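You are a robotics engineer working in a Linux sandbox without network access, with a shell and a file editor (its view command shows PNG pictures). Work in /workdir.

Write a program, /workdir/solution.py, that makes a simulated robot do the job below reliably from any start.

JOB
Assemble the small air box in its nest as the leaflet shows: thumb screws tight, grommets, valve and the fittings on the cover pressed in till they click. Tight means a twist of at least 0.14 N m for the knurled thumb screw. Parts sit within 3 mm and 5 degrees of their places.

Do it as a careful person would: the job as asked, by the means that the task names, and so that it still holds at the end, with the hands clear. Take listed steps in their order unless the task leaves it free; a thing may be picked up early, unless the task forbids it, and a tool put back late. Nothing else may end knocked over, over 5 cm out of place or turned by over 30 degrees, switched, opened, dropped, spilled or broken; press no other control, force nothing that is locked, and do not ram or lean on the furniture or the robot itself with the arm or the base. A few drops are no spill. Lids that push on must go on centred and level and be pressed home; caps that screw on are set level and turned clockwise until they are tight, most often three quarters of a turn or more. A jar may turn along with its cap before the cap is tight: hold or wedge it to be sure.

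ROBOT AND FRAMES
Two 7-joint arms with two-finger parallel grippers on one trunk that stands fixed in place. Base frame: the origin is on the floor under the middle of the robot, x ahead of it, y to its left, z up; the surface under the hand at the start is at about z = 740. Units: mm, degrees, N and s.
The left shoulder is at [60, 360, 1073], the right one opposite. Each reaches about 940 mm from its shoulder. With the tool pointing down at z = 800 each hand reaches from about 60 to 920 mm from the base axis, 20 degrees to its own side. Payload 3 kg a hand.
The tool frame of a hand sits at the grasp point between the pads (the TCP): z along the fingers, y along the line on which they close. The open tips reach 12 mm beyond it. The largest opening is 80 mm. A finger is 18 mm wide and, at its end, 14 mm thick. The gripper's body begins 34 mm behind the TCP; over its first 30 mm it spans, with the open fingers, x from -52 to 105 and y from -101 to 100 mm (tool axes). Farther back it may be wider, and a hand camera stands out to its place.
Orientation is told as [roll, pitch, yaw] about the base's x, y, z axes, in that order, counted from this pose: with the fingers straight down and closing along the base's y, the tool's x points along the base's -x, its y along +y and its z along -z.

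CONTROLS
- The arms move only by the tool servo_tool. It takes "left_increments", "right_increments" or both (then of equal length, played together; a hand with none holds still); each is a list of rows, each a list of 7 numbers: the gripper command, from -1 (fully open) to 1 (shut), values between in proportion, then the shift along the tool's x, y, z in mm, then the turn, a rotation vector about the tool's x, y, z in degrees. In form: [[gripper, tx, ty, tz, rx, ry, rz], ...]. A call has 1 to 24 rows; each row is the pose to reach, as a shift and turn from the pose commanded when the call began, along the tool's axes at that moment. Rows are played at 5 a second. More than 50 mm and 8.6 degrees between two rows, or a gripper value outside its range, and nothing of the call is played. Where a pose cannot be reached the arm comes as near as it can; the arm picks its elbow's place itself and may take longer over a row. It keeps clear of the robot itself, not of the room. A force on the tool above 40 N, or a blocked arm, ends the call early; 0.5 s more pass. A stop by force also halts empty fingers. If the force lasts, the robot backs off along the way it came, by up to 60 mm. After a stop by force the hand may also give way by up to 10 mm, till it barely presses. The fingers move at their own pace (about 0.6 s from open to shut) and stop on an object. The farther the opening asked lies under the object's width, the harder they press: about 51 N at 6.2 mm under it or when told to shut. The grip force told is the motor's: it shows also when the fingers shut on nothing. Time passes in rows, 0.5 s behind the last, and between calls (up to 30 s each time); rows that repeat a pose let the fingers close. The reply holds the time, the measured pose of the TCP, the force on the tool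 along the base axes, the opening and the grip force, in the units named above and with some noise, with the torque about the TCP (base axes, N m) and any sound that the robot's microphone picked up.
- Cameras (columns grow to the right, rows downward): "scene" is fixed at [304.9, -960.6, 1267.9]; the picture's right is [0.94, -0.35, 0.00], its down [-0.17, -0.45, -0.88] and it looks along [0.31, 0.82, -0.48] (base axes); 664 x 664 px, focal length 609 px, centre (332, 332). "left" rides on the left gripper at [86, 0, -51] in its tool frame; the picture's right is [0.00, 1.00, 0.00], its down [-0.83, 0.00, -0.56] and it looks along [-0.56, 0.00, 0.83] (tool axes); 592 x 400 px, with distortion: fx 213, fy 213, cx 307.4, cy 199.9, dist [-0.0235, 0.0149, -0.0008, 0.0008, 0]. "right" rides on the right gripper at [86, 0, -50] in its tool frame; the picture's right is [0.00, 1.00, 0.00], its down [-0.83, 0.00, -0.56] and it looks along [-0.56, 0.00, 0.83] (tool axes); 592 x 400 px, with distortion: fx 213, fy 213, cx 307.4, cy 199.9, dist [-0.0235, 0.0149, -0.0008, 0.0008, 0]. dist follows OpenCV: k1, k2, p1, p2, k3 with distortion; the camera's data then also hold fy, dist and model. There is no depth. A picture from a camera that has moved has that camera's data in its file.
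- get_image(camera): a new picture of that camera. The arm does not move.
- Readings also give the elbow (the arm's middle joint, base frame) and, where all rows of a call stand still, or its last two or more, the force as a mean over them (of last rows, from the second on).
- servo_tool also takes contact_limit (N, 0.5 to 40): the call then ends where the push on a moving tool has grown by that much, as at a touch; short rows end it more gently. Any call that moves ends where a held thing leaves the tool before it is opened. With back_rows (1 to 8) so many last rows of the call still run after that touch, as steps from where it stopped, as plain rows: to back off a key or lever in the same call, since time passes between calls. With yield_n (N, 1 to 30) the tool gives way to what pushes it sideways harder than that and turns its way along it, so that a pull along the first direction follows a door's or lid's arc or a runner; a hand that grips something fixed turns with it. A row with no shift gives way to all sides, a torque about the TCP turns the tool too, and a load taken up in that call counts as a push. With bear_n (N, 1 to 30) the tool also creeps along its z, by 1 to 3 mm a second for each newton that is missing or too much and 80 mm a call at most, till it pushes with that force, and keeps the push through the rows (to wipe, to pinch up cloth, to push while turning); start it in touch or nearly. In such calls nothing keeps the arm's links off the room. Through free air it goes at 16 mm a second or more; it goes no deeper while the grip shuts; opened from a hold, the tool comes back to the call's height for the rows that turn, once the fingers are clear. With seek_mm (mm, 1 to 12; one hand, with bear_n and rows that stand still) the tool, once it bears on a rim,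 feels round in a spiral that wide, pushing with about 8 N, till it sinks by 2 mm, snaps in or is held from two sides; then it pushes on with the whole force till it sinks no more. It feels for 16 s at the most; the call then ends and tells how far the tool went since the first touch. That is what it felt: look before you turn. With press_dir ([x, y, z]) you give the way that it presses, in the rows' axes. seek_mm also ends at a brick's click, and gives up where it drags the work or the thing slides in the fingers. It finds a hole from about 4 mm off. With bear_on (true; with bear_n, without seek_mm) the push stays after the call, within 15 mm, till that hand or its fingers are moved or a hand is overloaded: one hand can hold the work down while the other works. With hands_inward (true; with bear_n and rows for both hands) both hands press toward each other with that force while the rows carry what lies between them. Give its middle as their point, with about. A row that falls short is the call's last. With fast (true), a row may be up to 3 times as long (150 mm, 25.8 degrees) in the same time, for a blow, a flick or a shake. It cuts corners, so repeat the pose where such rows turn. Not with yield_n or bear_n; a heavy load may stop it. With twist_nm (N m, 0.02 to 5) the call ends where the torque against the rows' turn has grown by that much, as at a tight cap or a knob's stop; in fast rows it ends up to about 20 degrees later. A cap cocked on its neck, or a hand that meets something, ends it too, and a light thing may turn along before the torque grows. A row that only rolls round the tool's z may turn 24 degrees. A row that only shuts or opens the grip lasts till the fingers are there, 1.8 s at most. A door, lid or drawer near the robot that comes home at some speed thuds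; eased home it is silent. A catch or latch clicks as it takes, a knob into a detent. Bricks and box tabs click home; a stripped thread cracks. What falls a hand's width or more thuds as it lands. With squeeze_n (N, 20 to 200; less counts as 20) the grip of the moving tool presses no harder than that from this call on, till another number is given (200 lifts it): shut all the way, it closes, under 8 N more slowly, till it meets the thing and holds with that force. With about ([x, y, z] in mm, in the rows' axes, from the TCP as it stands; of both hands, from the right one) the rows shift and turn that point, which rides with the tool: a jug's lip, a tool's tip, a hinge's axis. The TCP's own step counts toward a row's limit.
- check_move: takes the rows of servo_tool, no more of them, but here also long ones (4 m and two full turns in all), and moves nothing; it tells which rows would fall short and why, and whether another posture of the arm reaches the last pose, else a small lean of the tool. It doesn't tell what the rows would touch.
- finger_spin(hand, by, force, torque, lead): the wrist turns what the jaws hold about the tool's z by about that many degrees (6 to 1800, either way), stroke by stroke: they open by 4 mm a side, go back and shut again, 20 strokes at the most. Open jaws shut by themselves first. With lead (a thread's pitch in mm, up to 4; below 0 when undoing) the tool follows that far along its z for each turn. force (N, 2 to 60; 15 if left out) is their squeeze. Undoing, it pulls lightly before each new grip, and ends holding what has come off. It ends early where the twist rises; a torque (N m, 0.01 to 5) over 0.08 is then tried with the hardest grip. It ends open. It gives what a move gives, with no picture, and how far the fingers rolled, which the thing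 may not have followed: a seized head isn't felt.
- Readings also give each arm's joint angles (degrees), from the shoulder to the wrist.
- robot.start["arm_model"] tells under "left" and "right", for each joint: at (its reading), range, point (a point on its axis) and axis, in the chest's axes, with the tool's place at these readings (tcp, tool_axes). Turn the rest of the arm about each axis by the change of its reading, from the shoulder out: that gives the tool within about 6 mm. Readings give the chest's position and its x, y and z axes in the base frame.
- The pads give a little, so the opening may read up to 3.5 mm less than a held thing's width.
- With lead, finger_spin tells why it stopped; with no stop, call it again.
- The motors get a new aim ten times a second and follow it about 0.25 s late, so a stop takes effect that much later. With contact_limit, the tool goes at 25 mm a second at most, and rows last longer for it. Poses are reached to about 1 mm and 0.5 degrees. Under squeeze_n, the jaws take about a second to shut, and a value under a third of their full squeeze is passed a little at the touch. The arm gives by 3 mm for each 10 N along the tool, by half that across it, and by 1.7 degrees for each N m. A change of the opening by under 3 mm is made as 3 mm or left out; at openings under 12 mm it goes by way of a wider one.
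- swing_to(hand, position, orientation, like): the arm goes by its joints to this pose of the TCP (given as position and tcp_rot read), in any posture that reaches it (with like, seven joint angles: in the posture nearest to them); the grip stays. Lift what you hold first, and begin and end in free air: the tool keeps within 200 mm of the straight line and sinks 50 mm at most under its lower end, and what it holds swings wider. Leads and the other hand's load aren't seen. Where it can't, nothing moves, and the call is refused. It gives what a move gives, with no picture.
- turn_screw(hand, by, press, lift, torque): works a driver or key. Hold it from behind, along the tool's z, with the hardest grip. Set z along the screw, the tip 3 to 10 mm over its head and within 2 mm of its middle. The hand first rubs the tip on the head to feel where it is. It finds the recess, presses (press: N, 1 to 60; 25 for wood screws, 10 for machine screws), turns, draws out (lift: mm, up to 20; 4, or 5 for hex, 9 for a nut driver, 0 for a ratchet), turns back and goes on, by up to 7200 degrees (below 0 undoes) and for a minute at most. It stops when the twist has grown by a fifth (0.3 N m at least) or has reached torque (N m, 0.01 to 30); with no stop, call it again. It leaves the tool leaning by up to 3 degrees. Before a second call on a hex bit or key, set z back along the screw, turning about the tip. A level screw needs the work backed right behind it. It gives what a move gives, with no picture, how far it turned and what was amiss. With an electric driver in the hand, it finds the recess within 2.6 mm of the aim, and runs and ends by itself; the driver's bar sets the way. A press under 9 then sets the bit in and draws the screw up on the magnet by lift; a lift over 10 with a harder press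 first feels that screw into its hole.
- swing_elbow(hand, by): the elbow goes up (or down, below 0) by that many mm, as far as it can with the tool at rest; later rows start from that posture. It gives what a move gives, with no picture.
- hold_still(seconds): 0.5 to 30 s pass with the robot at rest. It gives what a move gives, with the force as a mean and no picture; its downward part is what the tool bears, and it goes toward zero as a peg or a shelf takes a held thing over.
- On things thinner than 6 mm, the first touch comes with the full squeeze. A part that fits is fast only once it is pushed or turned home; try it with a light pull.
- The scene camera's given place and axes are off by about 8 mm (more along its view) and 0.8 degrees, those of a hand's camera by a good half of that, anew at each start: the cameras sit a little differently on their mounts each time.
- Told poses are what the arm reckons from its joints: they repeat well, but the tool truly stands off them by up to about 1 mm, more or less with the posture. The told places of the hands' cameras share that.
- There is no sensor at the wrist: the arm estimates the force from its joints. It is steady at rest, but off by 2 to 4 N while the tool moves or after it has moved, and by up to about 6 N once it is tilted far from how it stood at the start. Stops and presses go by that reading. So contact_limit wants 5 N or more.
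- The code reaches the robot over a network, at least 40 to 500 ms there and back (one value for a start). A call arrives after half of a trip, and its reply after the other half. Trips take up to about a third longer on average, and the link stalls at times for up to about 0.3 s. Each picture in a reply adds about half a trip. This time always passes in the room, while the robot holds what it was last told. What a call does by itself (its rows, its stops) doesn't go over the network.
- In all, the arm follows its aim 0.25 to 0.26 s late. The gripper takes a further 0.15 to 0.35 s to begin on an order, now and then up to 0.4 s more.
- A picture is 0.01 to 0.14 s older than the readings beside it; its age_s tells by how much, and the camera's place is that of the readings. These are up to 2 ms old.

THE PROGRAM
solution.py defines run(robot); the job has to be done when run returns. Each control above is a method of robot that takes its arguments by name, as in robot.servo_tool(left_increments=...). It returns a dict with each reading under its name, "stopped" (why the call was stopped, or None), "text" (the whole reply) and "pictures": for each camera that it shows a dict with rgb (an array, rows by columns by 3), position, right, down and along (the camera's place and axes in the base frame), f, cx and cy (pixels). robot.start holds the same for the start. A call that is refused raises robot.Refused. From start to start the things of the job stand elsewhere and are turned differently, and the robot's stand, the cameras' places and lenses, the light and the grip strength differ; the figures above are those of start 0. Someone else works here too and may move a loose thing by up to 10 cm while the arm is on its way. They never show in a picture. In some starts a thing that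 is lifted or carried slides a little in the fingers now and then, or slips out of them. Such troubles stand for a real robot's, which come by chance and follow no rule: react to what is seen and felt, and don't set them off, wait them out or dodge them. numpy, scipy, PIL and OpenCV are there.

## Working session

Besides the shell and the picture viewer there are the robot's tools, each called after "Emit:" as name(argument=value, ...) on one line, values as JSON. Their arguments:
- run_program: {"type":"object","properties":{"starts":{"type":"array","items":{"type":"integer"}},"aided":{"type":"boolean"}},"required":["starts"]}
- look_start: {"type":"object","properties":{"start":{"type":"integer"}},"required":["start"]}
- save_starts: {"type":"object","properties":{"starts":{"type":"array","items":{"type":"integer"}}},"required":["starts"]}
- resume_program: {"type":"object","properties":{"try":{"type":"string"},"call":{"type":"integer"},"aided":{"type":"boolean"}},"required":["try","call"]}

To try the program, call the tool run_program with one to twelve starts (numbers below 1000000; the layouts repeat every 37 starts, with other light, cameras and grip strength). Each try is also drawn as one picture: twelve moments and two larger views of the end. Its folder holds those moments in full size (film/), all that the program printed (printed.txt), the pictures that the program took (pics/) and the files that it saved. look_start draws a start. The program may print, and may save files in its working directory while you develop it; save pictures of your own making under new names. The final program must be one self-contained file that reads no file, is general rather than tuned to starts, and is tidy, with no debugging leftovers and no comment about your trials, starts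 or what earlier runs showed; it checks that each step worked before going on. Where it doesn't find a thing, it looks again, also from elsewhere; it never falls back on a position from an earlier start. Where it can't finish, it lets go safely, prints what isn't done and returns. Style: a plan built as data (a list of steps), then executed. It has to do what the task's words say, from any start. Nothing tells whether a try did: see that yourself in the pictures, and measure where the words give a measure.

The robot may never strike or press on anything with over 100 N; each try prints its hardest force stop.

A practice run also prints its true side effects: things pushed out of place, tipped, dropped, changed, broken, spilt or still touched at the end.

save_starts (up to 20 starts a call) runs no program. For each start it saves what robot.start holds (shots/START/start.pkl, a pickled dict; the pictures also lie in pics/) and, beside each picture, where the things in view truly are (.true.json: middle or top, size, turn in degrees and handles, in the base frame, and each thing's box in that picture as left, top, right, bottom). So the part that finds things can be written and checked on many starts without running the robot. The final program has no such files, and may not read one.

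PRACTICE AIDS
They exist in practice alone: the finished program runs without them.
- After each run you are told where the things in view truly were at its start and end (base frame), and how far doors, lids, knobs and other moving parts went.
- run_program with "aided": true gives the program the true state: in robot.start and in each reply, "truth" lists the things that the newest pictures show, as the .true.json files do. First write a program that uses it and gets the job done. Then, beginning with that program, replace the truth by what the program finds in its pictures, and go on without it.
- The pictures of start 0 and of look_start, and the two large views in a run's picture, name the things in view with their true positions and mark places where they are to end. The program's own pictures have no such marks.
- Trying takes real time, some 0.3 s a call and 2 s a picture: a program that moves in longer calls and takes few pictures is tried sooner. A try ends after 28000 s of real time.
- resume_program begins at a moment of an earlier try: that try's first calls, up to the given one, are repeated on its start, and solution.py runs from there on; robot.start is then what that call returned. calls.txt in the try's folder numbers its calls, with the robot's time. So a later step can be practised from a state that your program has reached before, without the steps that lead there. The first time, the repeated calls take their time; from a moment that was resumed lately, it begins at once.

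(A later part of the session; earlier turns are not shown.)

Emit:
run_program(starts=[178,179,180,181,182,183,184,185,186,187], aided=true)

```text
start 178: the program ran to its end; ended at 3382 s after 1658 calls; force stops 2, the hardest at 43 N; side effects: none; picture: runs/083_start178/film.png
truly, at the start (base frame, mm): water baffle middle [697.0, -182.0, 753.0], turned 0.0 degrees; support grid middle [790.0, 374.0, 744.0], turned 92.0 degrees; small filter element middle [399.0, 351.0, 758.0], turned 16.0 degrees; small air box cover middle [512.0, -353.0, 769.0], turned 22.0 degrees; brass bush middle [702.0, 26.0, 755.0], turned -90.0 degrees; brass bush middle [588.0, -151.0, 752.0], turned -45.0 degrees; brass bush middle [672.0, 111.0, 755.0], turned -7.0 degrees; flow straightener middle [733.0, -294.0, 766.0], turned -87.0 degrees; mounting grommet middle [713.0, 243.0, 749.0], turned 16.0 degrees; mounting grommet middle [666.0, 251.0, 749.0], turned -161.0 degrees; mounting grommet middle [596.0, 241.0, 749.0], turned -14.0 degrees; knurled thumb screw middle [364.0, 121.0, 748.0], turned 171.0 degrees; knurled thumb screw middle [748.0, 74.0, 765.0], turned -90.0 degrees; knurled thumb screw middle [445.0, -181.0, 748.0], turned -179.0 degrees; knurled thumb screw middle [444.0, -115.0, 751.0], turned 174.0 degrees; drain valve middle [768.0, 384.0, 749.0], turned -76.0 degrees
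truly, at the end (base frame, mm): small air box cover middle [561.0, 50.0, 832.0], turned -90.0 degrees; brass bush middle [527.0, -68.0, 771.0], turned 177.0 degrees; brass bush middle [527.0, 168.0, 771.0], turned 106.0 degrees; brass bush middle [594.0, -68.0, 771.0], turned -113.0 degrees; mounting grommet middle [526.0, -68.0, 766.0], turned -40.0 degrees; mounting grommet middle [527.0, 168.0, 766.0], turned 112.0 degrees; mounting grommet middle [594.0, -68.0, 766.0], turned -23.0 degrees; knurled thumb screw middle [483.0, -20.0, 819.0], turned 70.0 degrees; knurled thumb screw middle [637.0, -20.0, 819.0], turned 103.0 degrees; knurled thumb screw middle [484.0, 120.0, 819.0], turned 152.0 degrees; knurled thumb screw middle [638.0, 120.0, 819.0], turned -178.0 degrees; blanking bung middle [589.0, 98.0, 838.0], turned 41.0 degrees; air temperature sensor middle [536.0, 62.0, 839.0], turned -90.0 degrees; breather elbow middle [537.0, 117.0, 843.0], turned -90.0 degrees; outlet dust cap middle [561.0, 4.0, 864.0], turned 156.0 degrees
DONE t=3381 cpu=209 mem=353

start 179: the program ran to its end; ended at 4168 s after 2416 calls; force stops 4, the hardest at 43 N; side effects: none; picture: runs/083_start179/film.png
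truly, at the start (base frame, mm): water baffle middle [914.0, -356.0, 751.0], turned 104.0 degrees; support grid middle [710.0, 233.0, 744.0], turned -96.0 degrees; small filter element middle [522.0, 251.0, 758.0], turned 56.0 degrees; small air box cover middle [507.0, -397.0, 769.0], turned 164.0 degrees; brass bush middle [752.0, -74.0, 755.0], turned -90.0 degrees; brass bush middle [470.0, -83.0, 752.0], turned 95.0 degrees; brass bush middle [722.0, -256.0, 752.0], turned 52.0 degrees; flow straightener middle [690.0, -329.0, 753.0], turned 121.0 degrees; mounting grommet middle [801.0, 243.0, 749.0], turned 0.0 degrees; mounting grommet middle [717.0, 316.0, 758.0], turned -15.0 degrees; mounting grommet middle [795.0, 134.0, 749.0], turned 16.0 degrees; knurled thumb screw middle [667.0, -238.0, 748.0], turned -71.0 degrees; knurled thumb screw middle [711.0, -125.0, 751.0], turned -100.0 degrees; knurled thumb screw middle [818.0, 187.0, 751.0], turned -34.0 degrees; knurled thumb screw middle [709.0, -383.0, 751.0], turned -112.0 degrees; drain valve middle [745.0, 184.0, 748.0], turned -80.0 degrees
truly, at the end (base frame, mm): small air box cover middle [610.0, -51.0, 832.0], turned -90.0 degrees; brass bush middle [644.0, -168.0, 771.0], turned 22.0 degrees; brass bush middle [576.0, -168.0, 771.0], turned 75.0 degrees; brass bush middle [577.0, 68.0, 771.0], turned 159.0 degrees; mounting grommet middle [644.0, -168.0, 766.0], turned 72.0 degrees; mounting grommet middle [576.0, 68.0, 766.0], turned -68.0 degrees; mounting grommet middle [576.0, -168.0, 766.0], turned 23.0 degrees; knurled thumb screw middle [687.0, -120.0, 819.0], turned 60.0 degrees; knurled thumb screw middle [533.0, -120.0, 819.0], turned -91.0 degrees; knurled thumb screw middle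 [687.0, 20.0, 819.0], turned -132.0 degrees; knurled thumb screw middle [533.0, 20.0, 819.0], turned -148.0 degrees; blanking bung middle [639.0, -3.0, 838.0], turned -136.0 degrees; air temperature sensor middle [585.0, -39.0, 839.0], turned -90.0 degrees; breather elbow middle [586.0, 16.0, 843.0], turned -87.0 degrees; outlet dust cap middle [610.0, -97.0, 864.0], turned 1.0 degrees
fit part (grid): the grid does not lie true
fit part (filter): the filter does not lie true
press (bung): the bung does not sit as deep as it should
DONE t=4168 cpu=615 mem=435

start 180: the program ran to its end; ended at 4857 s after 2557 calls; force stops 1, the hardest at 40 N; side effects: none; picture: runs/083_start180/film.png
truly, at the start (base frame, mm): water baffle middle [827.0, -347.0, 751.0], turned 175.0 degrees; support grid middle [701.0, 350.0, 744.0], turned -96.0 degrees; small filter element middle [505.0, 248.0, 758.0], turned -168.0 degrees; small air box cover middle [509.0, -359.0, 769.0], turned -180.0 degrees; brass bush middle [486.0, 130.0, 752.0], turned -149.0 degrees; brass bush middle [540.0, -247.0, 752.0], turned 68.0 degrees; brass bush middle [575.0, -472.0, 752.0], turned -34.0 degrees; flow straightener middle [708.0, -398.0, 766.0], turned -98.0 degrees; mounting grommet middle [770.0, 189.0, 749.0], turned -169.0 degrees; mounting grommet middle [702.0, 22.0, 760.0], turned -90.0 degrees; mounting grommet middle [702.0, -26.0, 760.0], turned -90.0 degrees; knurled thumb screw middle [618.0, 121.0, 748.0], turned 134.0 degrees; knurled thumb screw middle [686.0, 160.0, 748.0], turned -64.0 degrees; knurled thumb screw middle [885.0, -306.0, 751.0], turned -49.0 degrees; knurled thumb screw middle [676.0, -201.0, 751.0], turned -18.0 degrees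; drain valve middle [701.0, 105.0, 749.0], turned 108.0 degrees
truly, at the end (base frame, mm): small air box cover middle [560.0, -50.0, 832.0], turned -90.0 degrees; brass bush middle [520.0, -499.0, 746.0], turned 177.0 degrees; brass bush middle [525.0, -165.0, 771.0], turned -52.0 degrees; brass bush middle [525.0, 68.0, 772.0], turned -19.0 degrees; flow straightener middle [708.0, -398.0, 766.0], turned -98.0 degrees; mounting grommet middle [595.0, -168.0, 766.0], turned 131.0 degrees; mounting grommet middle [525.0, 67.0, 767.0], turned 174.0 degrees; mounting grommet middle [527.0, -170.0, 766.0], turned 0.0 degrees; knurled thumb screw middle [483.0, 19.0, 819.0], turned -144.0 degrees; knurled thumb screw middle [637.0, -120.0, 819.0], turned -118.0 degrees; knurled thumb screw middle [637.0, 20.0, 819.0], turned -144.0 degrees; knurled thumb screw middle [483.0, -121.0, 819.0], turned 112.0 degrees; blanking bung middle [587.0, -2.0, 843.0], turned -134.0 degrees; air temperature sensor middle [736.0, -248.0, 755.0], turned -90.0 degrees; breather elbow middle [652.0, -273.0, 748.0], turned 102.0 degrees; outlet dust cap middle [746.0, -495.0, 754.0], turned 3.0 degrees
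fit part (grommet): the jaws did not close on the grommet as planned
fit part (bush): the bush has slipped from the hand
fit part (screw): the screw has slipped from the hand
mend: the bush has left its place
press (grommet): the grommet has left its place
press (grommet): the grommet does not sit as deep as it should
fit part (bush): the bush does not go in
fit part (bush): the bush does not go in
fit part (bush): the bush does not go in
FAILED at 11 t=4857 cpu=679 mem=385

start 181: the program ran to its end; ended at 4534 s after 2668 calls; force stops 2, the hardest at 42 N; side effects: none; picture: runs/083_start181/film.png
truly, at the start (base frame, mm): water baffle middle [890.0, -243.0, 751.0], turned 48.0 degrees; support grid middle [729.0, 378.0, 744.0], turned -178.0 degrees; small filter element middle [457.0, 322.0, 758.0], turned -64.0 degrees; small air box cover middle [505.0, -265.0, 769.0], turned -39.0 degrees; brass bush middle [784.0, 247.0, 752.0], turned -97.0 degrees; brass bush middle [716.0, 15.0, 752.0], turned 4.0 degrees; brass bush middle [671.0, -387.0, 752.0], turned -139.0 degrees; flow straightener middle [755.0, -308.0, 766.0], turned -8.0 degrees; mounting grommet middle [624.0, 319.0, 749.0], turned -58.0 degrees; mounting grommet middle [660.0, 412.0, 750.0], turned 170.0 degrees; mounting grommet middle [685.0, -214.0, 749.0], turned -22.0 degrees; knurled thumb screw middle [726.0, 276.0, 751.0], turned -5.0 degrees; knurled thumb screw middle [664.0, -224.0, 751.0], turned 83.0 degrees; knurled thumb screw middle [650.0, 245.0, 751.0], turned -150.0 degrees; knurled thumb screw middle [798.0, -22.0, 765.0], turned -90.0 degrees; drain valve middle [838.0, 287.0, 749.0], turned -147.0 degrees
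truly, at the end (base frame, mm): small filter element middle [610.0, 49.0, 802.0], turned -90.0 degrees; small air box cover middle [611.0, 50.0, 832.0], turned -90.0 degrees; brass bush middle [577.0, 168.0, 771.0], turned -96.0 degrees; brass bush middle [645.0, -69.0, 771.0], turned 115.0 degrees; brass bush middle [576.0, -68.0, 771.0], turned 60.0 degrees; flow straightener middle [611.0, 3.0, 860.0], turned -10.0 degrees; mounting grommet middle [644.0, -69.0, 766.0], turned 128.0 degrees; mounting grommet middle [576.0, -69.0, 766.0], turned -52.0 degrees; mounting grommet middle [576.0, 167.0, 766.0], turned 15.0 degrees; knurled thumb screw middle [687.0, 119.0, 819.0], turned -108.0 degrees; knurled thumb screw middle [533.0, -21.0, 819.0], turned 59.0 degrees; knurled thumb screw middle [533.0, 119.0, 819.0], turned -139.0 degrees; knurled thumb screw middle [687.0, -21.0, 819.0], turned 48.0 degrees; blanking bung middle [639.0, 98.0, 838.0], turned -110.0 degrees; air temperature sensor middle [586.0, 62.0, 839.0], turned -90.0 degrees; breather elbow middle [587.0, 116.0, 843.0], turned -92.0 degrees
fit part (grommet): the grommet is not where it was
fit part (grommet): the jaws did not close on the grommet as planned
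mend: the bush has left its place
press (grommet): the grommet has left its place
fit part (bush): the bush does not go in
fit part (bush): the bush does not go in
fit part (bush): the bush does not go in
FAILED at 46 t=4534 cpu=438 mem=343

start 182: the program ran to its end; ended at 4543 s after 1963 calls; force stops 1, the hardest at 40 N; side effects: none; picture: runs/083_start182/film.png
truly, at the start (base frame, mm): water baffle middle [682.0, -403.0, 751.0], turned 69.0 degrees; support grid middle [781.0, 393.0, 744.0], turned -177.0 degrees; small filter element middle [548.0, 397.0, 758.0], turned -97.0 degrees; small air box cover middle [471.0, -192.0, 769.0], turned -36.0 degrees; brass bush middle [723.0, 132.0, 755.0], turned -17.0 degrees; brass bush middle [467.0, 129.0, 752.0], turned -38.0 degrees; brass bush middle [661.0, -241.0, 752.0], turned -146.0 degrees; flow straightener middle [769.0, -195.0, 766.0], turned -103.0 degrees; mounting grommet middle [783.0, 432.0, 752.0], turned -155.0 degrees; mounting grommet middle [721.0, 479.0, 749.0], turned -88.0 degrees; mounting grommet middle [828.0, 381.0, 752.0], turned 32.0 degrees; knurled thumb screw middle [819.0, 290.0, 751.0], turned 79.0 degrees; knurled thumb screw middle [785.0, -53.0, 754.0], turned -98.0 degrees; knurled thumb screw middle [798.0, 76.0, 765.0], turned -90.0 degrees; knurled thumb screw middle [740.0, -69.0, 764.0], turned -47.0 degrees; drain valve middle [760.0, 259.0, 749.0], turned -25.0 degrees
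truly, at the end (base frame, mm): small filter element middle [610.0, 100.0, 802.0], turned 89.0 degrees; small air box cover middle [610.0, 100.0, 832.0], turned -90.0 degrees; brass bush middle [643.0, -19.0, 771.0], turned -172.0 degrees; brass bush middle [577.0, 218.0, 771.0], turned -175.0 degrees; brass bush middle [575.0, -18.0, 771.0], turned 128.0 degrees; flow straightener middle [769.0, -195.0, 766.0], turned -103.0 degrees; mounting grommet middle [575.0, -18.0, 766.0], turned -156.0 degrees; mounting grommet middle [577.0, 218.0, 766.0], turned -42.0 degrees; mounting grommet middle [643.0, -19.0, 766.0], turned -174.0 degrees; knurled thumb screw middle [533.0, 30.0, 822.0], turned 58.0 degrees; knurled thumb screw middle [687.0, 169.0, 823.0], turned 141.0 degrees; knurled thumb screw middle [687.0, 29.0, 819.0], turned -37.0 degrees; knurled thumb screw middle [533.0, 170.0, 821.0], turned -107.0 degrees; blanking bung middle [670.0, -167.0, 750.0], turned 37.0 degrees; air temperature sensor middle [786.0, -99.0, 755.0], turned -87.0 degrees; breather elbow middle [915.0, -157.0, 748.0], turned -100.0 degrees
FAILED at 36 t=4543 cpu=890 mem=378

start 183: the program ran to its end; ended at 3324 s after 1862 calls; force stops 1, the hardest at 40 N; side effects: none; picture: runs/083_start183/film.png
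truly, at the start (base frame, mm): water baffle middle [747.0, -182.0, 753.0], turned 0.0 degrees; support grid middle [764.0, 394.0, 744.0], turned -120.0 degrees; small filter element middle [563.0, 353.0, 758.0], turned -81.0 degrees; small air box cover middle [543.0, -283.0, 769.0], turned -72.0 degrees; brass bush middle [722.0, -17.0, 755.0], turned 70.0 degrees; brass bush middle [653.0, -113.0, 752.0], turned -129.0 degrees; brass bush middle [752.0, -70.0, 755.0], turned -90.0 degrees; flow straightener middle [792.0, -229.0, 766.0], turned -179.0 degrees; mounting grommet middle [735.0, 301.0, 749.0], turned -78.0 degrees; mounting grommet middle [752.0, 122.0, 760.0], turned -90.0 degrees; mounting grommet middle [807.0, 303.0, 749.0], turned 154.0 degrees; knurled thumb screw middle [771.0, 235.0, 748.0], turned -67.0 degrees; knurled thumb screw middle [798.0, 74.0, 765.0], turned -90.0 degrees; knurled thumb screw middle [711.0, 230.0, 748.0], turned -51.0 degrees; knurled thumb screw middle [798.0, -22.0, 765.0], turned -90.0 degrees; drain valve middle [674.0, 299.0, 749.0], turned -67.0 degrees
truly, at the end (base frame, mm): small air box cover middle [611.0, 50.0, 832.0], turned -90.0 degrees; brass bush middle [577.0, -68.0, 771.0], turned 37.0 degrees; brass bush middle [577.0, 168.0, 771.0], turned 36.0 degrees; brass bush middle [645.0, -68.0, 771.0], turned 89.0 degrees; mounting grommet middle [644.0, -68.0, 766.0], turned -139.0 degrees; mounting grommet middle [577.0, 168.0, 766.0], turned -45.0 degrees; mounting grommet middle [576.0, -68.0, 766.0], turned 83.0 degrees; knurled thumb screw middle [688.0, 120.0, 819.0], turned -175.0 degrees; knurled thumb screw middle [687.0, -20.0, 819.0], turned -38.0 degrees; knurled thumb screw middle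 [533.0, -20.0, 819.0], turned 117.0 degrees; knurled thumb screw middle [534.0, 120.0, 819.0], turned 165.0 degrees; blanking bung middle [639.0, 98.0, 837.0], turned 90.0 degrees; air temperature sensor middle [586.0, 62.0, 839.0], turned -90.0 degrees; breather elbow middle [586.0, 117.0, 843.0], turned -89.0 degrees; outlet dust cap middle [611.0, 4.0, 864.0], turned -106.0 degrees
fit part (screw): the screw has slipped from the hand
start screw (screw): a screw does not stand in its hole
fit part (sensor): the sensor has slipped from the hand
DONE t=3324 cpu=410 mem=435

start 184: the program ran to its end; ended at 3595 s after 2073 calls; force stops 1, the hardest at 40 N; side effects: none; picture: runs/083_start184/film.png
truly, at the start (base frame, mm): water baffle middle [697.0, -232.0, 753.0], turned 0.0 degrees; support grid middle [704.0, 312.0, 744.0], turned -5.0 degrees; small filter element middle [420.0, 266.0, 758.0], turned -138.0 degrees; small air box cover middle [363.0, -287.0, 769.0], turned -115.0 degrees; brass bush middle [666.0, -50.0, 752.0], turned -176.0 degrees; brass bush middle [702.0, -72.0, 755.0], turned -90.0 degrees; brass bush middle [711.0, -160.0, 752.0], turned 42.0 degrees; flow straightener middle [714.0, -340.0, 766.0], turned -153.0 degrees; mounting grommet middle [608.0, 188.0, 749.0], turned -57.0 degrees; mounting grommet middle [663.0, 278.0, 749.0], turned -77.0 degrees; mounting grommet middle [615.0, -218.0, 749.0], turned 103.0 degrees; knurled thumb screw middle [743.0, 180.0, 748.0], turned -127.0 degrees; knurled thumb screw middle [748.0, 24.0, 765.0], turned -90.0 degrees; knurled thumb screw middle [751.0, -168.0, 760.0], turned -177.0 degrees; knurled thumb screw middle [889.0, -242.0, 751.0],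 turned 177.0 degrees; drain valve middle [663.0, 186.0, 749.0], turned -179.0 degrees
truly, at the end (base frame, mm): small air box cover middle [560.0, 0.0, 832.0], turned -90.0 degrees; brass bush middle [526.0, 118.0, 771.0], turned 94.0 degrees; brass bush middle [527.0, -118.0, 771.0], turned -165.0 degrees; brass bush middle [595.0, -118.0, 771.0], turned -136.0 degrees; mounting grommet middle [526.0, 118.0, 766.0], turned -22.0 degrees; mounting grommet middle [595.0, -118.0, 766.0], turned -67.0 degrees; mounting grommet middle [527.0, -118.0, 766.0], turned 87.0 degrees; knurled thumb screw middle [483.0, -70.0, 819.0], turned -16.0 degrees; knurled thumb screw middle [637.0, -70.0, 819.0], turned 11.0 degrees; knurled thumb screw middle [483.0, 70.0, 819.0], turned 155.0 degrees; knurled thumb screw middle [637.0, 70.0, 819.0], turned 86.0 degrees; blanking bung middle [588.0, 48.0, 838.0], turned 120.0 degrees; air temperature sensor middle [535.0, 12.0, 839.0], turned -90.0 degrees; breather elbow middle [536.0, 67.0, 843.0], turned -89.0 degrees; outlet dust cap middle [560.0, -46.0, 864.0], turned -125.0 degrees
fit part (baffle): the baffle has slipped from the hand
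fit part (valve): the valve is not where it was
fit part (screw): the screw has slipped from the hand
fit part (elbow): the elbow has slipped from the hand
fit part (sensor): the sensor has slipped from the hand
DONE t=3595 cpu=818 mem=437

start 185: the program ran to its end; ended at 3749 s after 2303 calls; force stops 14, the hardest at 53 N; side effects: none; picture: runs/083_start185/film.png
truly, at the start (base frame, mm): water baffle middle [625.0, -568.0, 751.0], turned -74.0 degrees; support grid middle [715.0, 354.0, 744.0], turned -97.0 degrees; small filter element middle [417.0, 272.0, 758.0], turned -96.0 degrees; small air box cover middle [539.0, -384.0, 769.0], turned 116.0 degrees; brass bush middle [491.0, -80.0, 752.0], turned 118.0 degrees; brass bush middle [933.0, -365.0, 752.0], turned 106.0 degrees; brass bush middle [645.0, -215.0, 752.0], turned 102.0 degrees; flow straightener middle [809.0, -306.0, 766.0], turned -20.0 degrees; mounting grommet middle [715.0, 353.0, 758.0], turned -49.0 degrees; mounting grommet middle [523.0, 140.0, 749.0], turned 106.0 degrees; mounting grommet middle [818.0, -208.0, 759.0], turned 173.0 degrees; knurled thumb screw middle [592.0, 156.0, 748.0], turned -2.0 degrees; knurled thumb screw middle [537.0, 214.0, 748.0], turned 150.0 degrees; knurled thumb screw middle [715.0, -87.0, 751.0], turned 80.0 degrees; knurled thumb screw middle [798.0, -122.0, 765.0], turned -90.0 degrees; drain valve middle [625.0, 108.0, 749.0], turned -91.0 degrees
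truly, at the end (base frame, mm): small filter element middle [633.0, -340.0, 796.0], turned 176.0 degrees; small air box cover middle [722.0, -368.0, 818.0], turned 48.0 degrees; brass bush middle [371.0, -260.0, 746.0], turned -38.0 degrees; brass bush middle [512.0, -365.0, 763.0], turned 34.0 degrees; flow straightener middle [813.0, -301.0, 766.0], turned -21.0 degrees; mounting grommet middle [512.0, -364.0, 759.0], turned 135.0 degrees; knurled thumb screw middle [592.0, 160.0, 748.0], turned 55.0 degrees; knurled thumb screw middle [537.0, 214.0, 748.0], turned 151.0 degrees; knurled thumb screw middle [715.0, -87.0, 751.0], turned 80.0 degrees; knurled thumb screw middle [713.0, -265.0, 820.0], turned 83.0 degrees; air temperature sensor middle [786.0, -248.0, 755.0], turned -90.0 degrees; breather elbow middle [885.0, -409.0, 748.0], turned -125.0 degrees; outlet dust cap middle [785.0, -423.0, 767.0], turned -133.0 degrees; small air box housing middle [632.0, -339.0, 769.0], turned -4.0 degrees
mend: the bush has left its place
press (grommet): the grommet has left its place
fit part (grommet): the grommet has slipped from the hand
mend: the bush has left its place
press (grommet): the grommet has left its place
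fit part (bush): the bush does not go in
fit part (bush): the bush does not go in
mend: the bush has left its place
press (grommet): the grommet does not sit as deep as it should
fit part (grommet): the grommet has slipped from the hand
fit part (grommet): no grommet is to be seen
FAILED at 5 t=3554 cpu=856 mem=349

start 186: the program ran to its end; ended at 5562 s after 2722 calls; force stops 0; side effects: ab grommet on the floor; ab bush on the floor; picture: runs/083_start186/film.png
truly, at the start (base frame, mm): water baffle middle [697.0, -282.0, 753.0], turned 0.0 degrees; support grid middle [642.0, 303.0, 744.0], turned -72.0 degrees; small filter element middle [447.0, 255.0, 758.0], turned 63.0 degrees; small air box cover middle [424.0, -340.0, 769.0], turned 167.0 degrees; brass bush middle [755.0, 110.0, 752.0], turned -52.0 degrees; brass bush middle [436.0, 110.0, 752.0], turned -117.0 degrees; brass bush middle [777.0, -339.0, 752.0], turned 170.0 degrees; flow straightener middle [803.0, -460.0, 753.0], turned 122.0 degrees; mounting grommet middle [612.0, 115.0, 749.0], turned 20.0 degrees; mounting grommet middle [691.0, 140.0, 749.0], turned 156.0 degrees; mounting grommet middle [702.0, -26.0, 760.0], turned -90.0 degrees; knurled thumb screw middle [748.0, 22.0, 765.0], turned -90.0 degrees; knurled thumb screw middle [773.0, 216.0, 748.0], turned -115.0 degrees; knurled thumb screw middle [673.0, -72.0, 765.0], turned -109.0 degrees; knurled thumb screw middle [888.0, -347.0, 748.0], turned -46.0 degrees; drain valve middle [669.0, 201.0, 748.0], turned 11.0 degrees
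truly, at the end (base frame, mm): small air box cover middle [560.0, -49.0, 832.0], turned -90.0 degrees; brass bush middle [594.0, -167.0, 771.0], turned 23.0 degrees; flow straightener middle [803.0, -460.0, 753.0], turned 122.0 degrees; mounting grommet middle [594.0, -168.0, 766.0], turned -132.0 degrees; knurled thumb screw middle [637.0, -119.0, 822.0], turned 130.0 degrees; knurled thumb screw middle [483.0, -120.0, 822.0], turned 87.0 degrees; knurled thumb screw middle [483.0, 20.0, 822.0], turned -137.0 degrees; knurled thumb screw middle [637.0, 21.0, 824.0], turned -177.0 degrees; blanking bung middle [664.0, 73.0, 749.0], turned -103.0 degrees; air temperature sensor middle [613.0, -513.0, 749.0], turned -164.0 degrees; breather elbow middle [843.0, -393.0, 748.0], turned -119.0 degrees; outlet dust cap middle [709.0, -382.0, 767.0], turned 180.0 degrees
mend: the bush has left its place
press (grommet): the grommet has left its place
fit part (grommet): the grommet has slipped from the hand
fit part (grommet): the grommet is not where it was
fit part (grommet): the jaws did not close on the grommet as planned
fit part (grommet): the jaws did not close on the grommet as planned
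fit part (grommet): the grommet is not where it was
fit part (grommet): the jaws did not close on the grommet as planned
fit part (grommet): no grommet is to be seen
FAILED at 3 t=5562 cpu=1537 mem=355

start 187: the program ran to its end; ended at 3332 s after 1871 calls; force stops 3, the hardest at 40 N; side effects: none; picture: runs/083_start187/film.png
truly, at the start (base frame, mm): water baffle middle [904.0, -227.0, 751.0], turned -67.0 degrees; support grid middle [755.0, 460.0, 744.0], turned -179.0 degrees; small filter element middle [505.0, 440.0, 758.0], turned 113.0 degrees; small air box cover middle [452.0, -289.0, 769.0], turned -87.0 degrees; brass bush middle [656.0, 244.0, 752.0], turned 56.0 degrees; brass bush middle [416.0, -101.0, 752.0], turned 78.0 degrees; brass bush middle [736.0, 240.0, 752.0], turned 9.0 degrees; flow straightener middle [743.0, -250.0, 766.0], turned -13.0 degrees; mounting grommet middle [810.0, 313.0, 749.0], turned -109.0 degrees; mounting grommet middle [519.0, -144.0, 749.0], turned -82.0 degrees; mounting grommet middle [724.0, -187.0, 762.0], turned -119.0 degrees; knurled thumb screw middle [748.0, 122.0, 765.0], turned -90.0 degrees; knurled thumb screw middle [612.0, -164.0, 748.0], turned 72.0 degrees; knurled thumb screw middle [700.0, 26.0, 765.0], turned -5.0 degrees; knurled thumb screw middle [892.0, -301.0, 748.0], turned 63.0 degrees; drain valve middle [702.0, 278.0, 749.0], turned 155.0 degrees
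truly, at the end (base frame, mm): small air box cover middle [561.0, 50.0, 832.0], turned -90.0 degrees; brass bush middle [527.0, 168.0, 771.0], turned -45.0 degrees; brass bush middle [594.0, -68.0, 771.0], turned 98.0 degrees; brass bush middle [526.0, -68.0, 771.0], turned -91.0 degrees; mounting grommet middle [594.0, -68.0, 766.0], turned -159.0 degrees; mounting grommet middle [527.0, 168.0, 766.0], turned 128.0 degrees; mounting grommet middle [526.0, -68.0, 766.0], turned -67.0 degrees; knurled thumb screw middle [484.0, 120.0, 819.0], turned 113.0 degrees; knurled thumb screw middle [483.0, -20.0, 819.0], turned -106.0 degrees; knurled thumb screw middle [637.0, -20.0, 819.0], turned -1.0 degrees; knurled thumb screw middle [638.0, 120.0, 819.0], turned 50.0 degrees; breather elbow middle [537.0, 117.0, 843.0], turned -90.0 degrees; outlet dust cap middle [561.0, 4.0, 864.0], turned 59.0 degrees
fit part (baffle): no way for the right hand
DONE t=3332 cpu=280 mem=434
```

```bash
cd /workdir && export OMP_NUM_THREADS=1 OPENBLAS_NUM_THREADS=1 && cat tools/pops.py && python tools/pops.py 083; cat tools/L.sh; cat tools/sum.py
```

```text
import sys,glob,re
for run in sys.argv[1:]:
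  for d in sorted([p[:-8] for p in glob.glob(f'/workdir/runs/{run}_start*/log.txt')]):
    L=open(d+'/log.txt',errors='ignore').read().split('\n'); step=''; last=-99
    for i,l in enumerate(L):
        m=re.search(r'STEP (\d+) (\w+) (\w*) try (\d+)',l)
        if m: step=' '.join(m.groups())
        if 'heard' in l and 'pop' in l:
            nxt=next((x for x in L[i:i+60] if ' truth ' in x),'')
            m=re.search(r'bu (.*) gr (.*) sc',nxt)
            prev=re.sub(r'\[.*?\]\s*','',L[i-1],count=1)[:34]
            h=l.split('heard')[1]
            h=re.sub(r'[^a-z,;]+',' ',h); h=' '.join(w for w in h.split() if w.strip(',;') in('pop','snap','thud','click','twice','times','crack'))
            print(d[-12:-9],d[-3:],l[1:].split(']')[0].ljust(10),step.ljust(24),h.ljust(18),'|',prev.ljust(34),'|',m and (re.sub(r'y-?\d+|z','',m[1]),m[2]))
083 180 1503 3027s 39 fit_part bung 1       pop                | feel 0.4 z861.8 xy[-1.  -0.4]      | ('771', '766')
083 180 1504 3028s 39 fit_part bung 1       pop                | feel 4.7 z856.1 xy[0.2 1. ] touch  | ('771', '766')
083 180 1715 3508s 5 fit_part grommet 2     pop                | squash 15.5 w19.8 gf22.4           | ('771 772', '767 766 767')
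083 180 1811 3720s 6 press grommet 3        snap, pop          | feel 5.8 z788.8 xy[-0.3 -0.5] touc | ('771 772', '767 766 766')
083 181 657 1226s  14 fit_part baffle 1     pop                | sighted housing [-0.5  0.4  0.5] 0 | ('771 771', '')
083 183 683 1079s  24 fit_part screw 1      pop                | load [-0.1 -0.1 -0.1] [-0.1 -0.  - | ('772 771 771', '767 766 766')
083 185 483 736s   14 fit_part baffle 1     pop                | insert                             | ('771 772 759', '766 766')
083 185 485 738s   14 fit_part baffle 1     pop                | sighted housing [0.3 0.2 0.7] 0.3  | ('771 772 759', '766 766')
083 185 1577 2417s 24 fit_part screw 1      pop                | load [-0.  -0.2 -0. ] [ 0.1 -0.  - | ('772 771 771', '766 767 766')
083 185 2066 3337s 5 fit_part grommet 3     pop                | stock(8 views): grommet[ 480.1 -36 | None
083 185 2067 3338s 5 fit_part grommet 3     pop, snap          | look over [ 720. 1020. -460. -160. | None
083 185 2071 3344s 5 fit_part grommet 3     pop                | stopped: stopped in row 2 (right h | None
083 186 819 1474s  27 fit_part screw 1      pop                | load [ 0.1 -0.1  0.1] [ 0.   0.2 - | ('771 772 771', '766 767 766')
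083 186 1048 1936s 33 fit_part screw 1      pop                | load [ 0.  -0.1  0.1] [ 0.1 -0.1 - | ('771', '766 766')
L () 
{ 
    awk -v a=$2 -v b=$3 '{c=substr($1,2)+0; if(c>=a&&c<=b) print}' runs/$1/log.txt | grep -av swing_elbow | cut -c1-${4:-170}
}
import sys,glob,re
for d in sorted(glob.glob(f'/workdir/runs/{sys.argv[1]}_start*'),key=lambda d:int(d.split('start')[1])):
    s=int(d.split('start')[1]); out=[]; step=''; n=dict(peck=0,over=0,swing=0,down=0)
    try: L=open(d+'/log.txt').read().split('\n')
    except: continue
    for l in L:
        m=re.search(r'STEP (\d+) (\w+) (\w*)',l)
        if m: step=f'{m[1]}{m[3][:4]}'
        c=l[1:].split(' ')[0]
        if '!!' in l: out.append(f'{step}@{c} '+re.sub(r'^\w+: ','',l.split('!! ')[1]))
        elif 'REFUTED' in l: out.append(f'{step}@{c} REF')
        elif 'heard' in l and 'snap' not in l: out.append(f'{step}@{c} '+l.split(']')[1].strip())
        elif 'out of reach' in l or 'left the tool' in l: out.append(f'{step}@{c} '+('reach' if 'reach' in l else 'LEFT'))
        n['over']+='look over' in l; n['swing']+='swing' in l; n['down']+='set_down' in l
    print(f'== {s} (L{s%37}) at {step} {L[-2][:14] if len(L)>1 else ""} over{n["over"]} swing{n["swing"]} down{n["down"]}:',' | '.join(out))
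```

```bash
cd /workdir && . tools/L.sh; L 083_start183 668 690 200; echo; L 083_start185 1562 1582 200; echo; L 083_start186 806 822 200; echo; L 083_start186 1035 1052 200
```

```text
[669 1063s]     load [0.  0.  0.1] [0.  0.1 0. ] s0.52 w21.1 gf37.6
[669 1063s]     sighted cover [ 0.4 -1.   0.8] -0.0 s0.44 n1
[673 1069s]     feel 0.1 z859.4 xy[ 0.6 -0.1] 
[677 1074s]     feel -0.0 z851.4 xy[ 0.  -0.4] 
[681 1077s]     load [-0.1 -0.1 -0.1] [-0.1 -0.  -0. ] s0.58 w21.1 gf38.0
[683 1079s]      heard pop
[683 1080s]   released at [70.4 77.3 71.1] tilt 0.2 F[-0.2  1.2 -1.1] w21.1>35 u16y75
[684 1080s]       truth insert bu z772y37 z771y37 z771y89 gr 767 766 766 sc 687,-20,824t0 co 610,50,832 ho 
[685 1080s]       truth  bu z772y37 z771y37 z771y89 gr 767 766 766 sc 687,-20,824t0 co 610,50,832 ho 
[685 1080s] STEP 13 mend  try 1 cpu 97
[690 1090s]   inspected bush[576.1 168.  770.5] t0 s0.66 [-118.1  -34.    18. ]

[1564 2404s]     load [-0.   0.1  0. ] [0.  0.1 0. ] s0.56 w21.0 gf40.7
[1564 2404s]     sighted cover [ 0.9 -1.1  0.7] -0.2 s0.51 n1
[1568 2410s]     feel -0.0 z859.4 xy[-0.4 -0.5] 
[1572 2414s]     feel 0.1 z851.6 xy[-0.1 -0.2] 
[1576 2417s]     load [-0.  -0.2 -0. ] [ 0.1 -0.  -0. ] s0.65 w21.0 gf40.9
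[1577 2417s]      heard pop
[1578 2420s]   released at [71.1 78.7 69.6] tilt 0.3 F[-0.3 -0.2  0.2] w21.0>35 d9y90
[1579 2420s]       truth insert bu z772y-106 z771y104 z771y-105 gr 766 767 766 sc 687,-120,824t0 715,-87,751t90 co 610,-50,832 ho 
[1580 2420s]       truth  bu z772y-106 z771y104 z771y-105 gr 766 767 766 sc 687,-120,824t0 715,-87,751t90 co 610,-50,832 ho 
[1580 2420s] STEP 13 mend  try 3 cpu 366

[806 1458s]     load [-0.1 -0.  -0.1] [-0.1  1.6  0. ] s0.74 w20.5 gf35.3
[806 1458s]     sighted cover [0.  0.3 0.5] 0.3 s0.56 n1
[810 1465s]     feel 0.2 z859.6 xy[0.2 0.4] 
[814 1470s]     feel -0.1 z851.4 xy[-0.9 -0.3] 
[818 1474s]     load [ 0.1 -0.1  0.1] [ 0.   0.2 -0. ] s0.70 w20.5 gf34.8
[819 1474s]      heard pop
[820 1478s]   released at [-70.2 -76.7  69.7] tilt 0.2 F[-1.1 -2.6 -1.3] w20.5>35 d13y-150
[821 1478s]       truth insert bu z771y-10 z772y8 z771y-80 gr 766 767 766 sc 483,20,824t0 637,-120,822t0 co 560,-50,832 ho 560,-50
[822 1478s]       truth  bu z771y-10 z772y8 z771y-80 gr 766 767 766 sc 483,20,824t0 637,-120,822t0 co 560,-50,832 ho 560,-50
[822 1478s] STEP 13 mend  try 1 cpu 115

[1037 1923s]     load [0.  0.2 0. ] [ 0.  -0.  -0.1] s0.61 w20.5 gf34.4
[1037 1923s]     sighted cover [1.3 2.6 0.7] 0.0 s0.53 n1
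[1041 1930s]     feel -0.5 z856.2 xy[-0.3 -0.1] 
[1043 1933s]     feel -0.5 z848.3 xy[ 0.2 -0.7] 
[1047 1936s]     load [ 0.  -0.1  0.1] [ 0.1 -0.1 -0.3] s0.61 w20.5 gf34.8
[1048 1936s]      heard pop
[1049 1940s]   released at [-72.5  78.7  71.2] tilt 0.3 F[2.5 1.8 1.3] w20.5>35 d61y-104
[1050 1940s]       truth insert bu z771y82 gr 766 766 sc 483,-120,822t0 483,20,822t0 637,-119,822t0 637,21,824t0 co 560,-50,832 ho 560,-50
[1051 1940s]       truth  bu z771y82 gr 766 766 sc 483,-120,822t0 483,20,822t0 637,-119,822t0 637,21,824t0 co 560,-50,832 ho 560,-50
[1051 1940s] STEP 13 mend  try 1 cpu 153
```

```bash
cd /workdir && . tools/L.sh; L 083_start180 1488 1510 200; echo; L 083_start181 640 668 200; echo; L 083_start185 462 490 200; cat src/40_arm.py
```

```text
[1488 3004s]     feel 0.1 z775.9 xy[ 0.  -0.1] 
[1491 3009s]     grip True w15.8/15.7 gf33.6
[1493 3010s]     load [-0.2  0.2 -0.3] [-0.2  1.2  0. ] s0.51 w15.8 gf34.0
[1493 3010s]   insert
[1495 3016s]     load [-0.1  0.4 -0.1] [ 0.   0.4 -0. ] s0.38 w15.8 gf32.9
[1495 3016s]     sighted cover [0.  0.3 0.6] -0.3 s0.49 n1
[1499 3023s]     feel 0.4 z861.8 xy[-1.  -0.4] 
[1503 3027s]      heard pop
[1503 3028s]     feel 4.7 z856.1 xy[0.2 1. ] touch
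[1504 3028s]      heard pop
[1504 3030s]     bear(18, 4) d[ 0.1 -0.1 -1.1] z855.0 F[-4.1  0.  16.5]
[1506 3034s]   released at [-48.5  28.4  91.7] tilt 0.7 F[-4.1  0.  16.5] w15.8>30 d2y-0
[1507 3034s]       truth insert bu z771y-14 gr 766 sc 483,-121,819t0 483,19,819t0 637,-120,819t0 637,20,819t0 co 560,-51,832 ho 560,-51
[1508 3034s]       truth  bu z771y-14 gr 766 sc 483,-121,819t0 483,19,819t0 637,-120,819t0 637,20,819t0 co 560,-51,832 ho 560,-51
[1508 3034s] STEP 13 mend  try 1 cpu 441

[648 1213s]     feel -0.6 z762.5 xy[ 0.2 -0.3] 
[650 1216s]     grip True w11.5/11.8 gf27.7
[652 1217s]     load [0.3 0.3 0.5] [-2.1 -0.4  0.4] s0.57 w11.5 gf27.8
[652 1217s]   insert
[656 1226s]     load [-0.  -0.1 -0. ] [ 0.1  0.6 -0.4] s0.77 w11.3 gf27.7
[656 1226s]     sighted housing [-0.5  0.4  0.5] 0.1 s0.49 n1
[657 1226s]      heard pop
[660 1232s]     feel -0.7 z800.4 xy[-0.1  0.3] 
[661 1235s]     feel 0.3 z777.1 xy[-0.1 -0. ] 
[663 1238s]   released at [-18.5  -0.7  12.9] tilt 0.1 F[-1.1  0.5  3.7] w11.3>26 d2y-0
[664 1238s]       truth insert bu z771y54 z771y123 gr  sc  co  ho 

[469 711s]   measured  baffle[ 624.8 -568.5  751. ] t0 s0.48 local [518.2  16.   11. ] moved 0.2 0 (was s0.54)
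[469 711s]     sighted cover [ 0.3 -0.3  1.1] -0.0 s0.72 n3
[469 711s]   way R w12/26 d0y16-d0y180 t0H (0.1/0.1)
[477 727s]     feel 0.1 z763.6 xy[-0.4 -0. ] 
[479 729s]     grip True w11.1/11.8 gf26.7
[481 730s]     load [ 0.  -0.1  0.1] [ 0.1  0.5 -0.2] s0.63 w11.1 gf27.1
[481 730s]   insert
[483 736s]      heard pop
[484 738s]     load [-0.1  0.1 -0.1] [-0.1 -1.5  0.2] s0.81 w11.3 gf27.6
[484 738s]     sighted housing [0.3 0.2 0.7] 0.3 s0.54 n1
[485 738s]      heard pop
[486 742s]     feel 0.2 z800.9 xy[ 0.1 -0. ] 
[487 745s]     feel 0.0 z776.4 xy[-0.1  0.1] 
[489 747s]   released at [-18.3   0.2  12.7] tilt 0.2 F[ 1.7  1.8 -0.1] w11.1>26 u1y180
[490 747s]       truth insert bu z771y89 z772y-117 z759y-25 gr 766 766 sc 715,-87,751t90 co  ho 

# ---------------------------------------------------------------------- arms

class Chain:
    """An arm with its elbow up. A posture is the forearm's bearing and dip and the three angles of the wrist."""

    def __init__(self, start, side):
        model = start["arm_model"][side]
        points, axes, tcp = (np.array(model[key]) for key in ("point", "axis", "tcp"))
        self.shoulder = start["chest position"] + points[1] @ start["chest axes"]
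        self.upper, self.fore = np.linalg.norm(points[3] - points[[1, 4]], axis=1)
        self.crank = np.degrees(np.arcsin(np.linalg.norm(np.cross(unit(points[4] - points[3]), axes[4]))))
        self.length, self.offset = abs((tcp - points[5]) @ axes[6]), np.linalg.norm(np.cross(tcp - points[5], axes[6]))
        self.side, self.sense = np.sign(self.shoulder[1]), np.sign(axes[6] @ model["tool_axes"][2])
        self.rolls = np.sort(self.sense * np.array(model["range"][6]))

    def solve(self, poses):
        """The postures for tool poses, and about how many degrees each is from a limit (below 0: out of reach)."""
        along = poses[:, :3, 2]
        hub = poses[:, :3, 3] - self.length * along - self.shoulder
        out = unit(hub * (1, 1, 0))
        for _ in range(10):
            wrist = hub - self.offset * out
            span, bearing = np.linalg.norm(wrist, axis=1), np.arctan2(wrist[:, 1], wrist[:, 0])
            corner = np.arccos(np.clip((span ** 2 + self.fore ** 2 - self.upper ** 2) / (2 * span * self.fore), -1, 1))
            dip = corner - np.arcsin(wrist[:, 2] / span) + np.radians(self.crank)
            forearm = np.c_[np.cos(dip) * np.cos(bearing), np.cos(dip) * np.sin(bearing), -np.sin(dip)]
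            out = forearm + out * (self.offset * np.cos(dip) / np.hypot(wrist[:, 0], wrist[:, 1]))[:, None]
            out = unit(out - along * np.sum(out * along, 1, keepdims=True))
        bearing, dip, hinge = np.degrees(bearing), np.degrees(dip), np.cross(out, along)[:, None]
        before, after = (hinge @ turn(Z, bearing) @ turn(Y, 90 + dip))[:, 0], (hinge @ poses[:, :3, :3])[:, 0]
        twist, bend, roll = np.degrees([np.arctan2(-before[:, 0], before[:, 1]),
                                        np.arctan2(np.sum(forearm * out, 1), np.sum(forearm * along, 1)),
                                        np.arctan2(after[:, 0], after[:, 1])])
        roll = (roll - self.rolls.mean() + 180) % 360 + self.rolls.mean() - 180
        room = np.min([roll - self.rolls[0] - 3, self.rolls[1] - 3 - roll, 130 - abs(twist), bend - abs(twist) / 9, 160 - bend,
                       (self.upper + self.fore - 2 - span) / 2, (span - 220) / 2,
                       (self.side * poses[:, 1, 3] + 300) / 4, (self.side * (hub + self.shoulder)[:, 1] + 190) / 4,
                       90 - 30 * np.linalg.norm(hub - self.offset * out - wrist, axis=1)], axis=0)
        return np.c_[bearing, dip, twist, bend, roll], room

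    def leeway(self, poses):
        """The same measure for tool poses together with the way down to them."""
        (low, room), (high, above) = self.solve(poses), self.solve(raised(poses, 60))
        return np.minimum(np.minimum(room, above), 45 - abs(low - high).max(1) / 2)

    def can_follow(self, poses):
        """Whether the arm gets from the first pose through the others, without flipping its wrist."""
        postures, room = self.solve(np.array(poses))
        return room[1:].min() > min(room[0], 0) - 2 and abs(np.diff(postures, axis=0)).max() < 60

    def sweep(self, A, B, via=(), step=45):
        """Poses from A (left out) to B by way of some points, with the wrist's joints turning evenly."""
        (a, b), corners = self.solve(np.array([A, B]))[0], np.array([A[:3, 3], *via, B[:3, 3]])
        marks = np.cumsum([0, *np.linalg.norm(np.diff(corners, axis=0), axis=1)])
        for count in itertools.count(int(marks[-1] / step) + 1):
            t = np.linspace(0, 1, count + 1)
            bearing, dip, twist, bend, roll = (a + (b - a) * t[:, None]).T
            R = turn(Z, bearing) @ turn(Y, 90 + dip) @ turn(Z, twist) @ turn(Y, bend) @ turn(Z, roll)
            if np.linalg.norm(rotvec(R[1:] @ np.swapaxes(R[:-1], 1, 2)), axis=1).max() < 8 and abs(b - a).max() < 10 * count:
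                return list(frame(np.column_stack([np.interp(t * marks[-1], marks, c) for c in corners.T]), R)[1:])


def between(A, B, mm=45.0, degrees=8.0):
    """Poses from A (left out) to B along the straight way."""
    distance, turned = gap(A, B)
    t = np.linspace(0, 1, int(np.ceil(max(distance / mm, turned / degrees, 1))) + 1)[1:, None]
    way = Rotation.from_rotvec(rotvec(A[:3, :3].T @ B[:3, :3]) * t, degrees=True).as_matrix()
    return list(frame(A[:3, 3] + (B[:3, 3] - A[:3, 3]) * t, A[:3, :3] @ way))


class Setback(Exception):
    """Something did not go as planned."""


class Lost(Setback):
    """A part is no longer in the hand."""


class DeadEnd(Setback):
    """Trying again would not help."""


@dataclass
class Hearing:
    """What the microphone has picked up: a part clicks as it goes home, and pops as it comes out again."""
    clicked: bool = False
    popped: bool = False
    loose: int = 0          # the pops that no click has made up for

    def note(self, reply):
        for sound in re.findall("snap|click|pop", str(reply.get("heard"))):
            if sound == "pop":
                self.popped, self.loose = True, self.loose + 1
            else:
                self.clicked, self.loose = True, max(self.loose - 1, 0)


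class Arm:
    """An arm and its hand. What the hand holds is a thing whose pose is in the tool frame."""

    def __init__(self, robot, side, heard):
        self.robot, self.side, self.heard = robot, side, heard
        self.chain, self.rig = Chain(robot.start, side), Rig()
        self.held, self.width, self.gripped = None, 0.0, 0.0     # also how wide it is there, and the opening that held it
        self.home = frame((360, self.chain.side * 470, 1010), DOWN)
        self.read(robot.start)
        self.asked, self.first_joints = self.opening, self.joints

    @property
    def pose(self):
        return shifted(self.told, self.rig.offset)

    @property
    def parked(self):
        return gap(self.pose, self.home)[0] < 20

    @property
    def holding(self):
        return self.grip_force > 2 and self.opening > self.gripped - 3

    def read(self, reply):
        rpy = Rotation.from_euler("xyz", reply[self.side + "_tcp_rot"], degrees=True)
        self.told = frame(reply[self.side + "_position"], rpy.as_matrix() @ DOWN)
        self.opening, self.grip_force, self.torque, self.elbow, self.joints = (
            reply[self.side + key] for key in ("_gripper_width", "_finger_force", "_ft_torque", "_elbow", "_joint angles"))
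        self.trouble = reply.get("stopped") or next((key for key in reply if "out of reach" in key), "")
        self.heard.note(reply)
        self.reply = reply

    def rows(self, poses):
        steps = inverse(self.pose) @ np.array(poses)
        rows = np.c_[np.full(len(steps), 1 - self.asked / 40), steps[:, :3, 3], rotvec(steps[:, :3, :3])]
        return {self.side + "_increments": rows.tolist()}

    def play(self, poses, opening=None, **options):
        """Runs through the poses. False if the arm was stopped or fell short."""
        self.asked = self.asked if opening is None else float(np.clip(opening, 0, 80))
        poses = between(self.pose, poses[0], 48, 8.3) + poses[1:]
        for first in range(0, len(poses), 24):
            self.read(self.robot.servo_tool(**self.rows(poses[first:first + 24]), **options))
            if self.trouble:
                return False
        return True

    def follow(self, poses, opening=None):
        """Runs through poses in free air and comes to rest at the last. It goes on if the load has only slid."""
        for _ in range(3):
            arrived = self.play(poses + poses[-1:], opening)
            if self.held and not self.holding:
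                raise Lost(f"the {self.held.kind} has slipped from the hand")
            if arrived:
                return
            if "left the tool" not in self.trouble:
                break
            here = np.argmin([sum(gap(self.pose, pose)) for pose in poses])
            poses = between(self.pose, poses[here], 30) + poses[here + 1:]
        raise Setback(f"the {self.side} arm stopped: {self.trouble}")

    def move(self, pose, opening=None, speed=150.0):
        self.follow(between(self.pose, pose, speed / 5), opening)

    def settle(self, pose):
        """Goes to a pose close by and takes out what the move leaves over."""
        for _ in range(3):
            if gap(self.pose, pose)[0] > 0.3:
                self.move(pose)

    def feel(self, pose, speed=11.0):
        """Goes slowly to a pose below, or till the hand touches something. Tells by how much it stays too high."""
        self.play(between(self.pose, pose, speed / 5) + [pose], contact_limit=6)
        return self.pose[2, 3] - pose[2, 3]

    def bear(self, force, rows=6, **options):
        """Pushes straight down with a force. The arm gives twice as much along the tool as across."""
        self.play([self.pose] * rows, bear_n=force, press_dir=unit(-self.pose[2, :3] * (1, 1, 2)).tolist(), **options)

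    def shove(self, force):
        """Pushes straight down, harder step by step up to a force. It stops at a click, so as not to lunge after the part."""
        give = self.pose[:3, :3] @ (-self.pose[2, :3] * (0.15, 0.15, 0.3))
        for _ in range(round(force / 5)):
            if self.heard.clicked or not self.play([shifted(self.pose, 5 * give)]):
                return

    def spin(self, degrees):
        """Runs a screw in with the fingers. True if it has come to a stop."""
        self.read(self.robot.finger_spin(hand=self.side, by=degrees, force=15, torque=0.18, lead=0.8))
        self.asked = self.opening
        return "twist" in self.trouble

    def twirl(self, top):
        """Turns a screw by most of a turn, with the shut fingertips bearing on it. Tells how high over the top they met it."""
        def over(height):
            return frame(top[:3, 3] + height * Z, turn(Z, heading(self.pose) - heading(top)) @ top[:3, :3])

        self.roll_to(self.chain.sense * (self.chain.rolls[0] + 12))
        high = self.feel(over(-9)) - 9
        if -7.5 < high < 4:
            self.play([self.pose @ flat(0, 0, 0, roll) for roll in (8, *range(31, 300, 22))], bear_n=6)
        self.move(over(high + 3))
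        return high

    def roll_to(self, reading):
        """Rolls the hand till its last joint is back at a reading."""
        rolls = np.linspace(0, self.chain.sense * (reading - self.joints[6]), int(abs(reading - self.joints[6]) / 22) + 2)
        self.follow([self.pose @ flat(0, 0, 0, roll) for roll in rolls[1:]])

    def raise_elbow(self):
        """The elbow strays sideways over many moves. This brings it back up, with the tool at rest."""
        aside = turn(Z, self.chain.solve(self.pose[None])[0][0, 0]) @ Y
        for _ in range(2):
            if abs((self.elbow - self.chain.shoulder) @ aside) > 45:
                self.read(self.robot.swing_elbow(hand=self.side, by=300))

    def unwind(self):
        """Rises as far as it can, and swings home into the kind of posture that it began with."""
        for _ in range(int((self.home[2, 3] - self.pose[2, 3]) / 45)):
            self.play([raised(self.pose, 45)])
        self.read(self.robot.swing_to(hand=self.side, position=self.home[:3, 3].tolist(), orientation=[0, 0, 0],
                                      like=self.first_joints))

    def jaws(self, opening, **options):
        self.play([self.pose], opening, **options)

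    def squash(self, width):
        """Closes the jaws on a soft part: enough to hold it, but not so far that it is squeezed out. True if that worked."""
        opening = 0.6 * width + 2.5
        for _ in range(3):
            calm = all([self.play([self.pose], opening, squeeze_n=30) for _ in range(2)]) and self.opening > 0.68 * width
            if calm and self.grip_force > 3.8:
                return self.opening < width + 2.5
            opening += -1.2 if calm else 1.2
            self.jaws(width + 5)
        return False

    def look(self):
        reply = self.robot.get_image(camera=self.side)
        self.heard.note(reply)
        return View(reply["pictures"][self.side], self.rig, self.told, self.opening)
```

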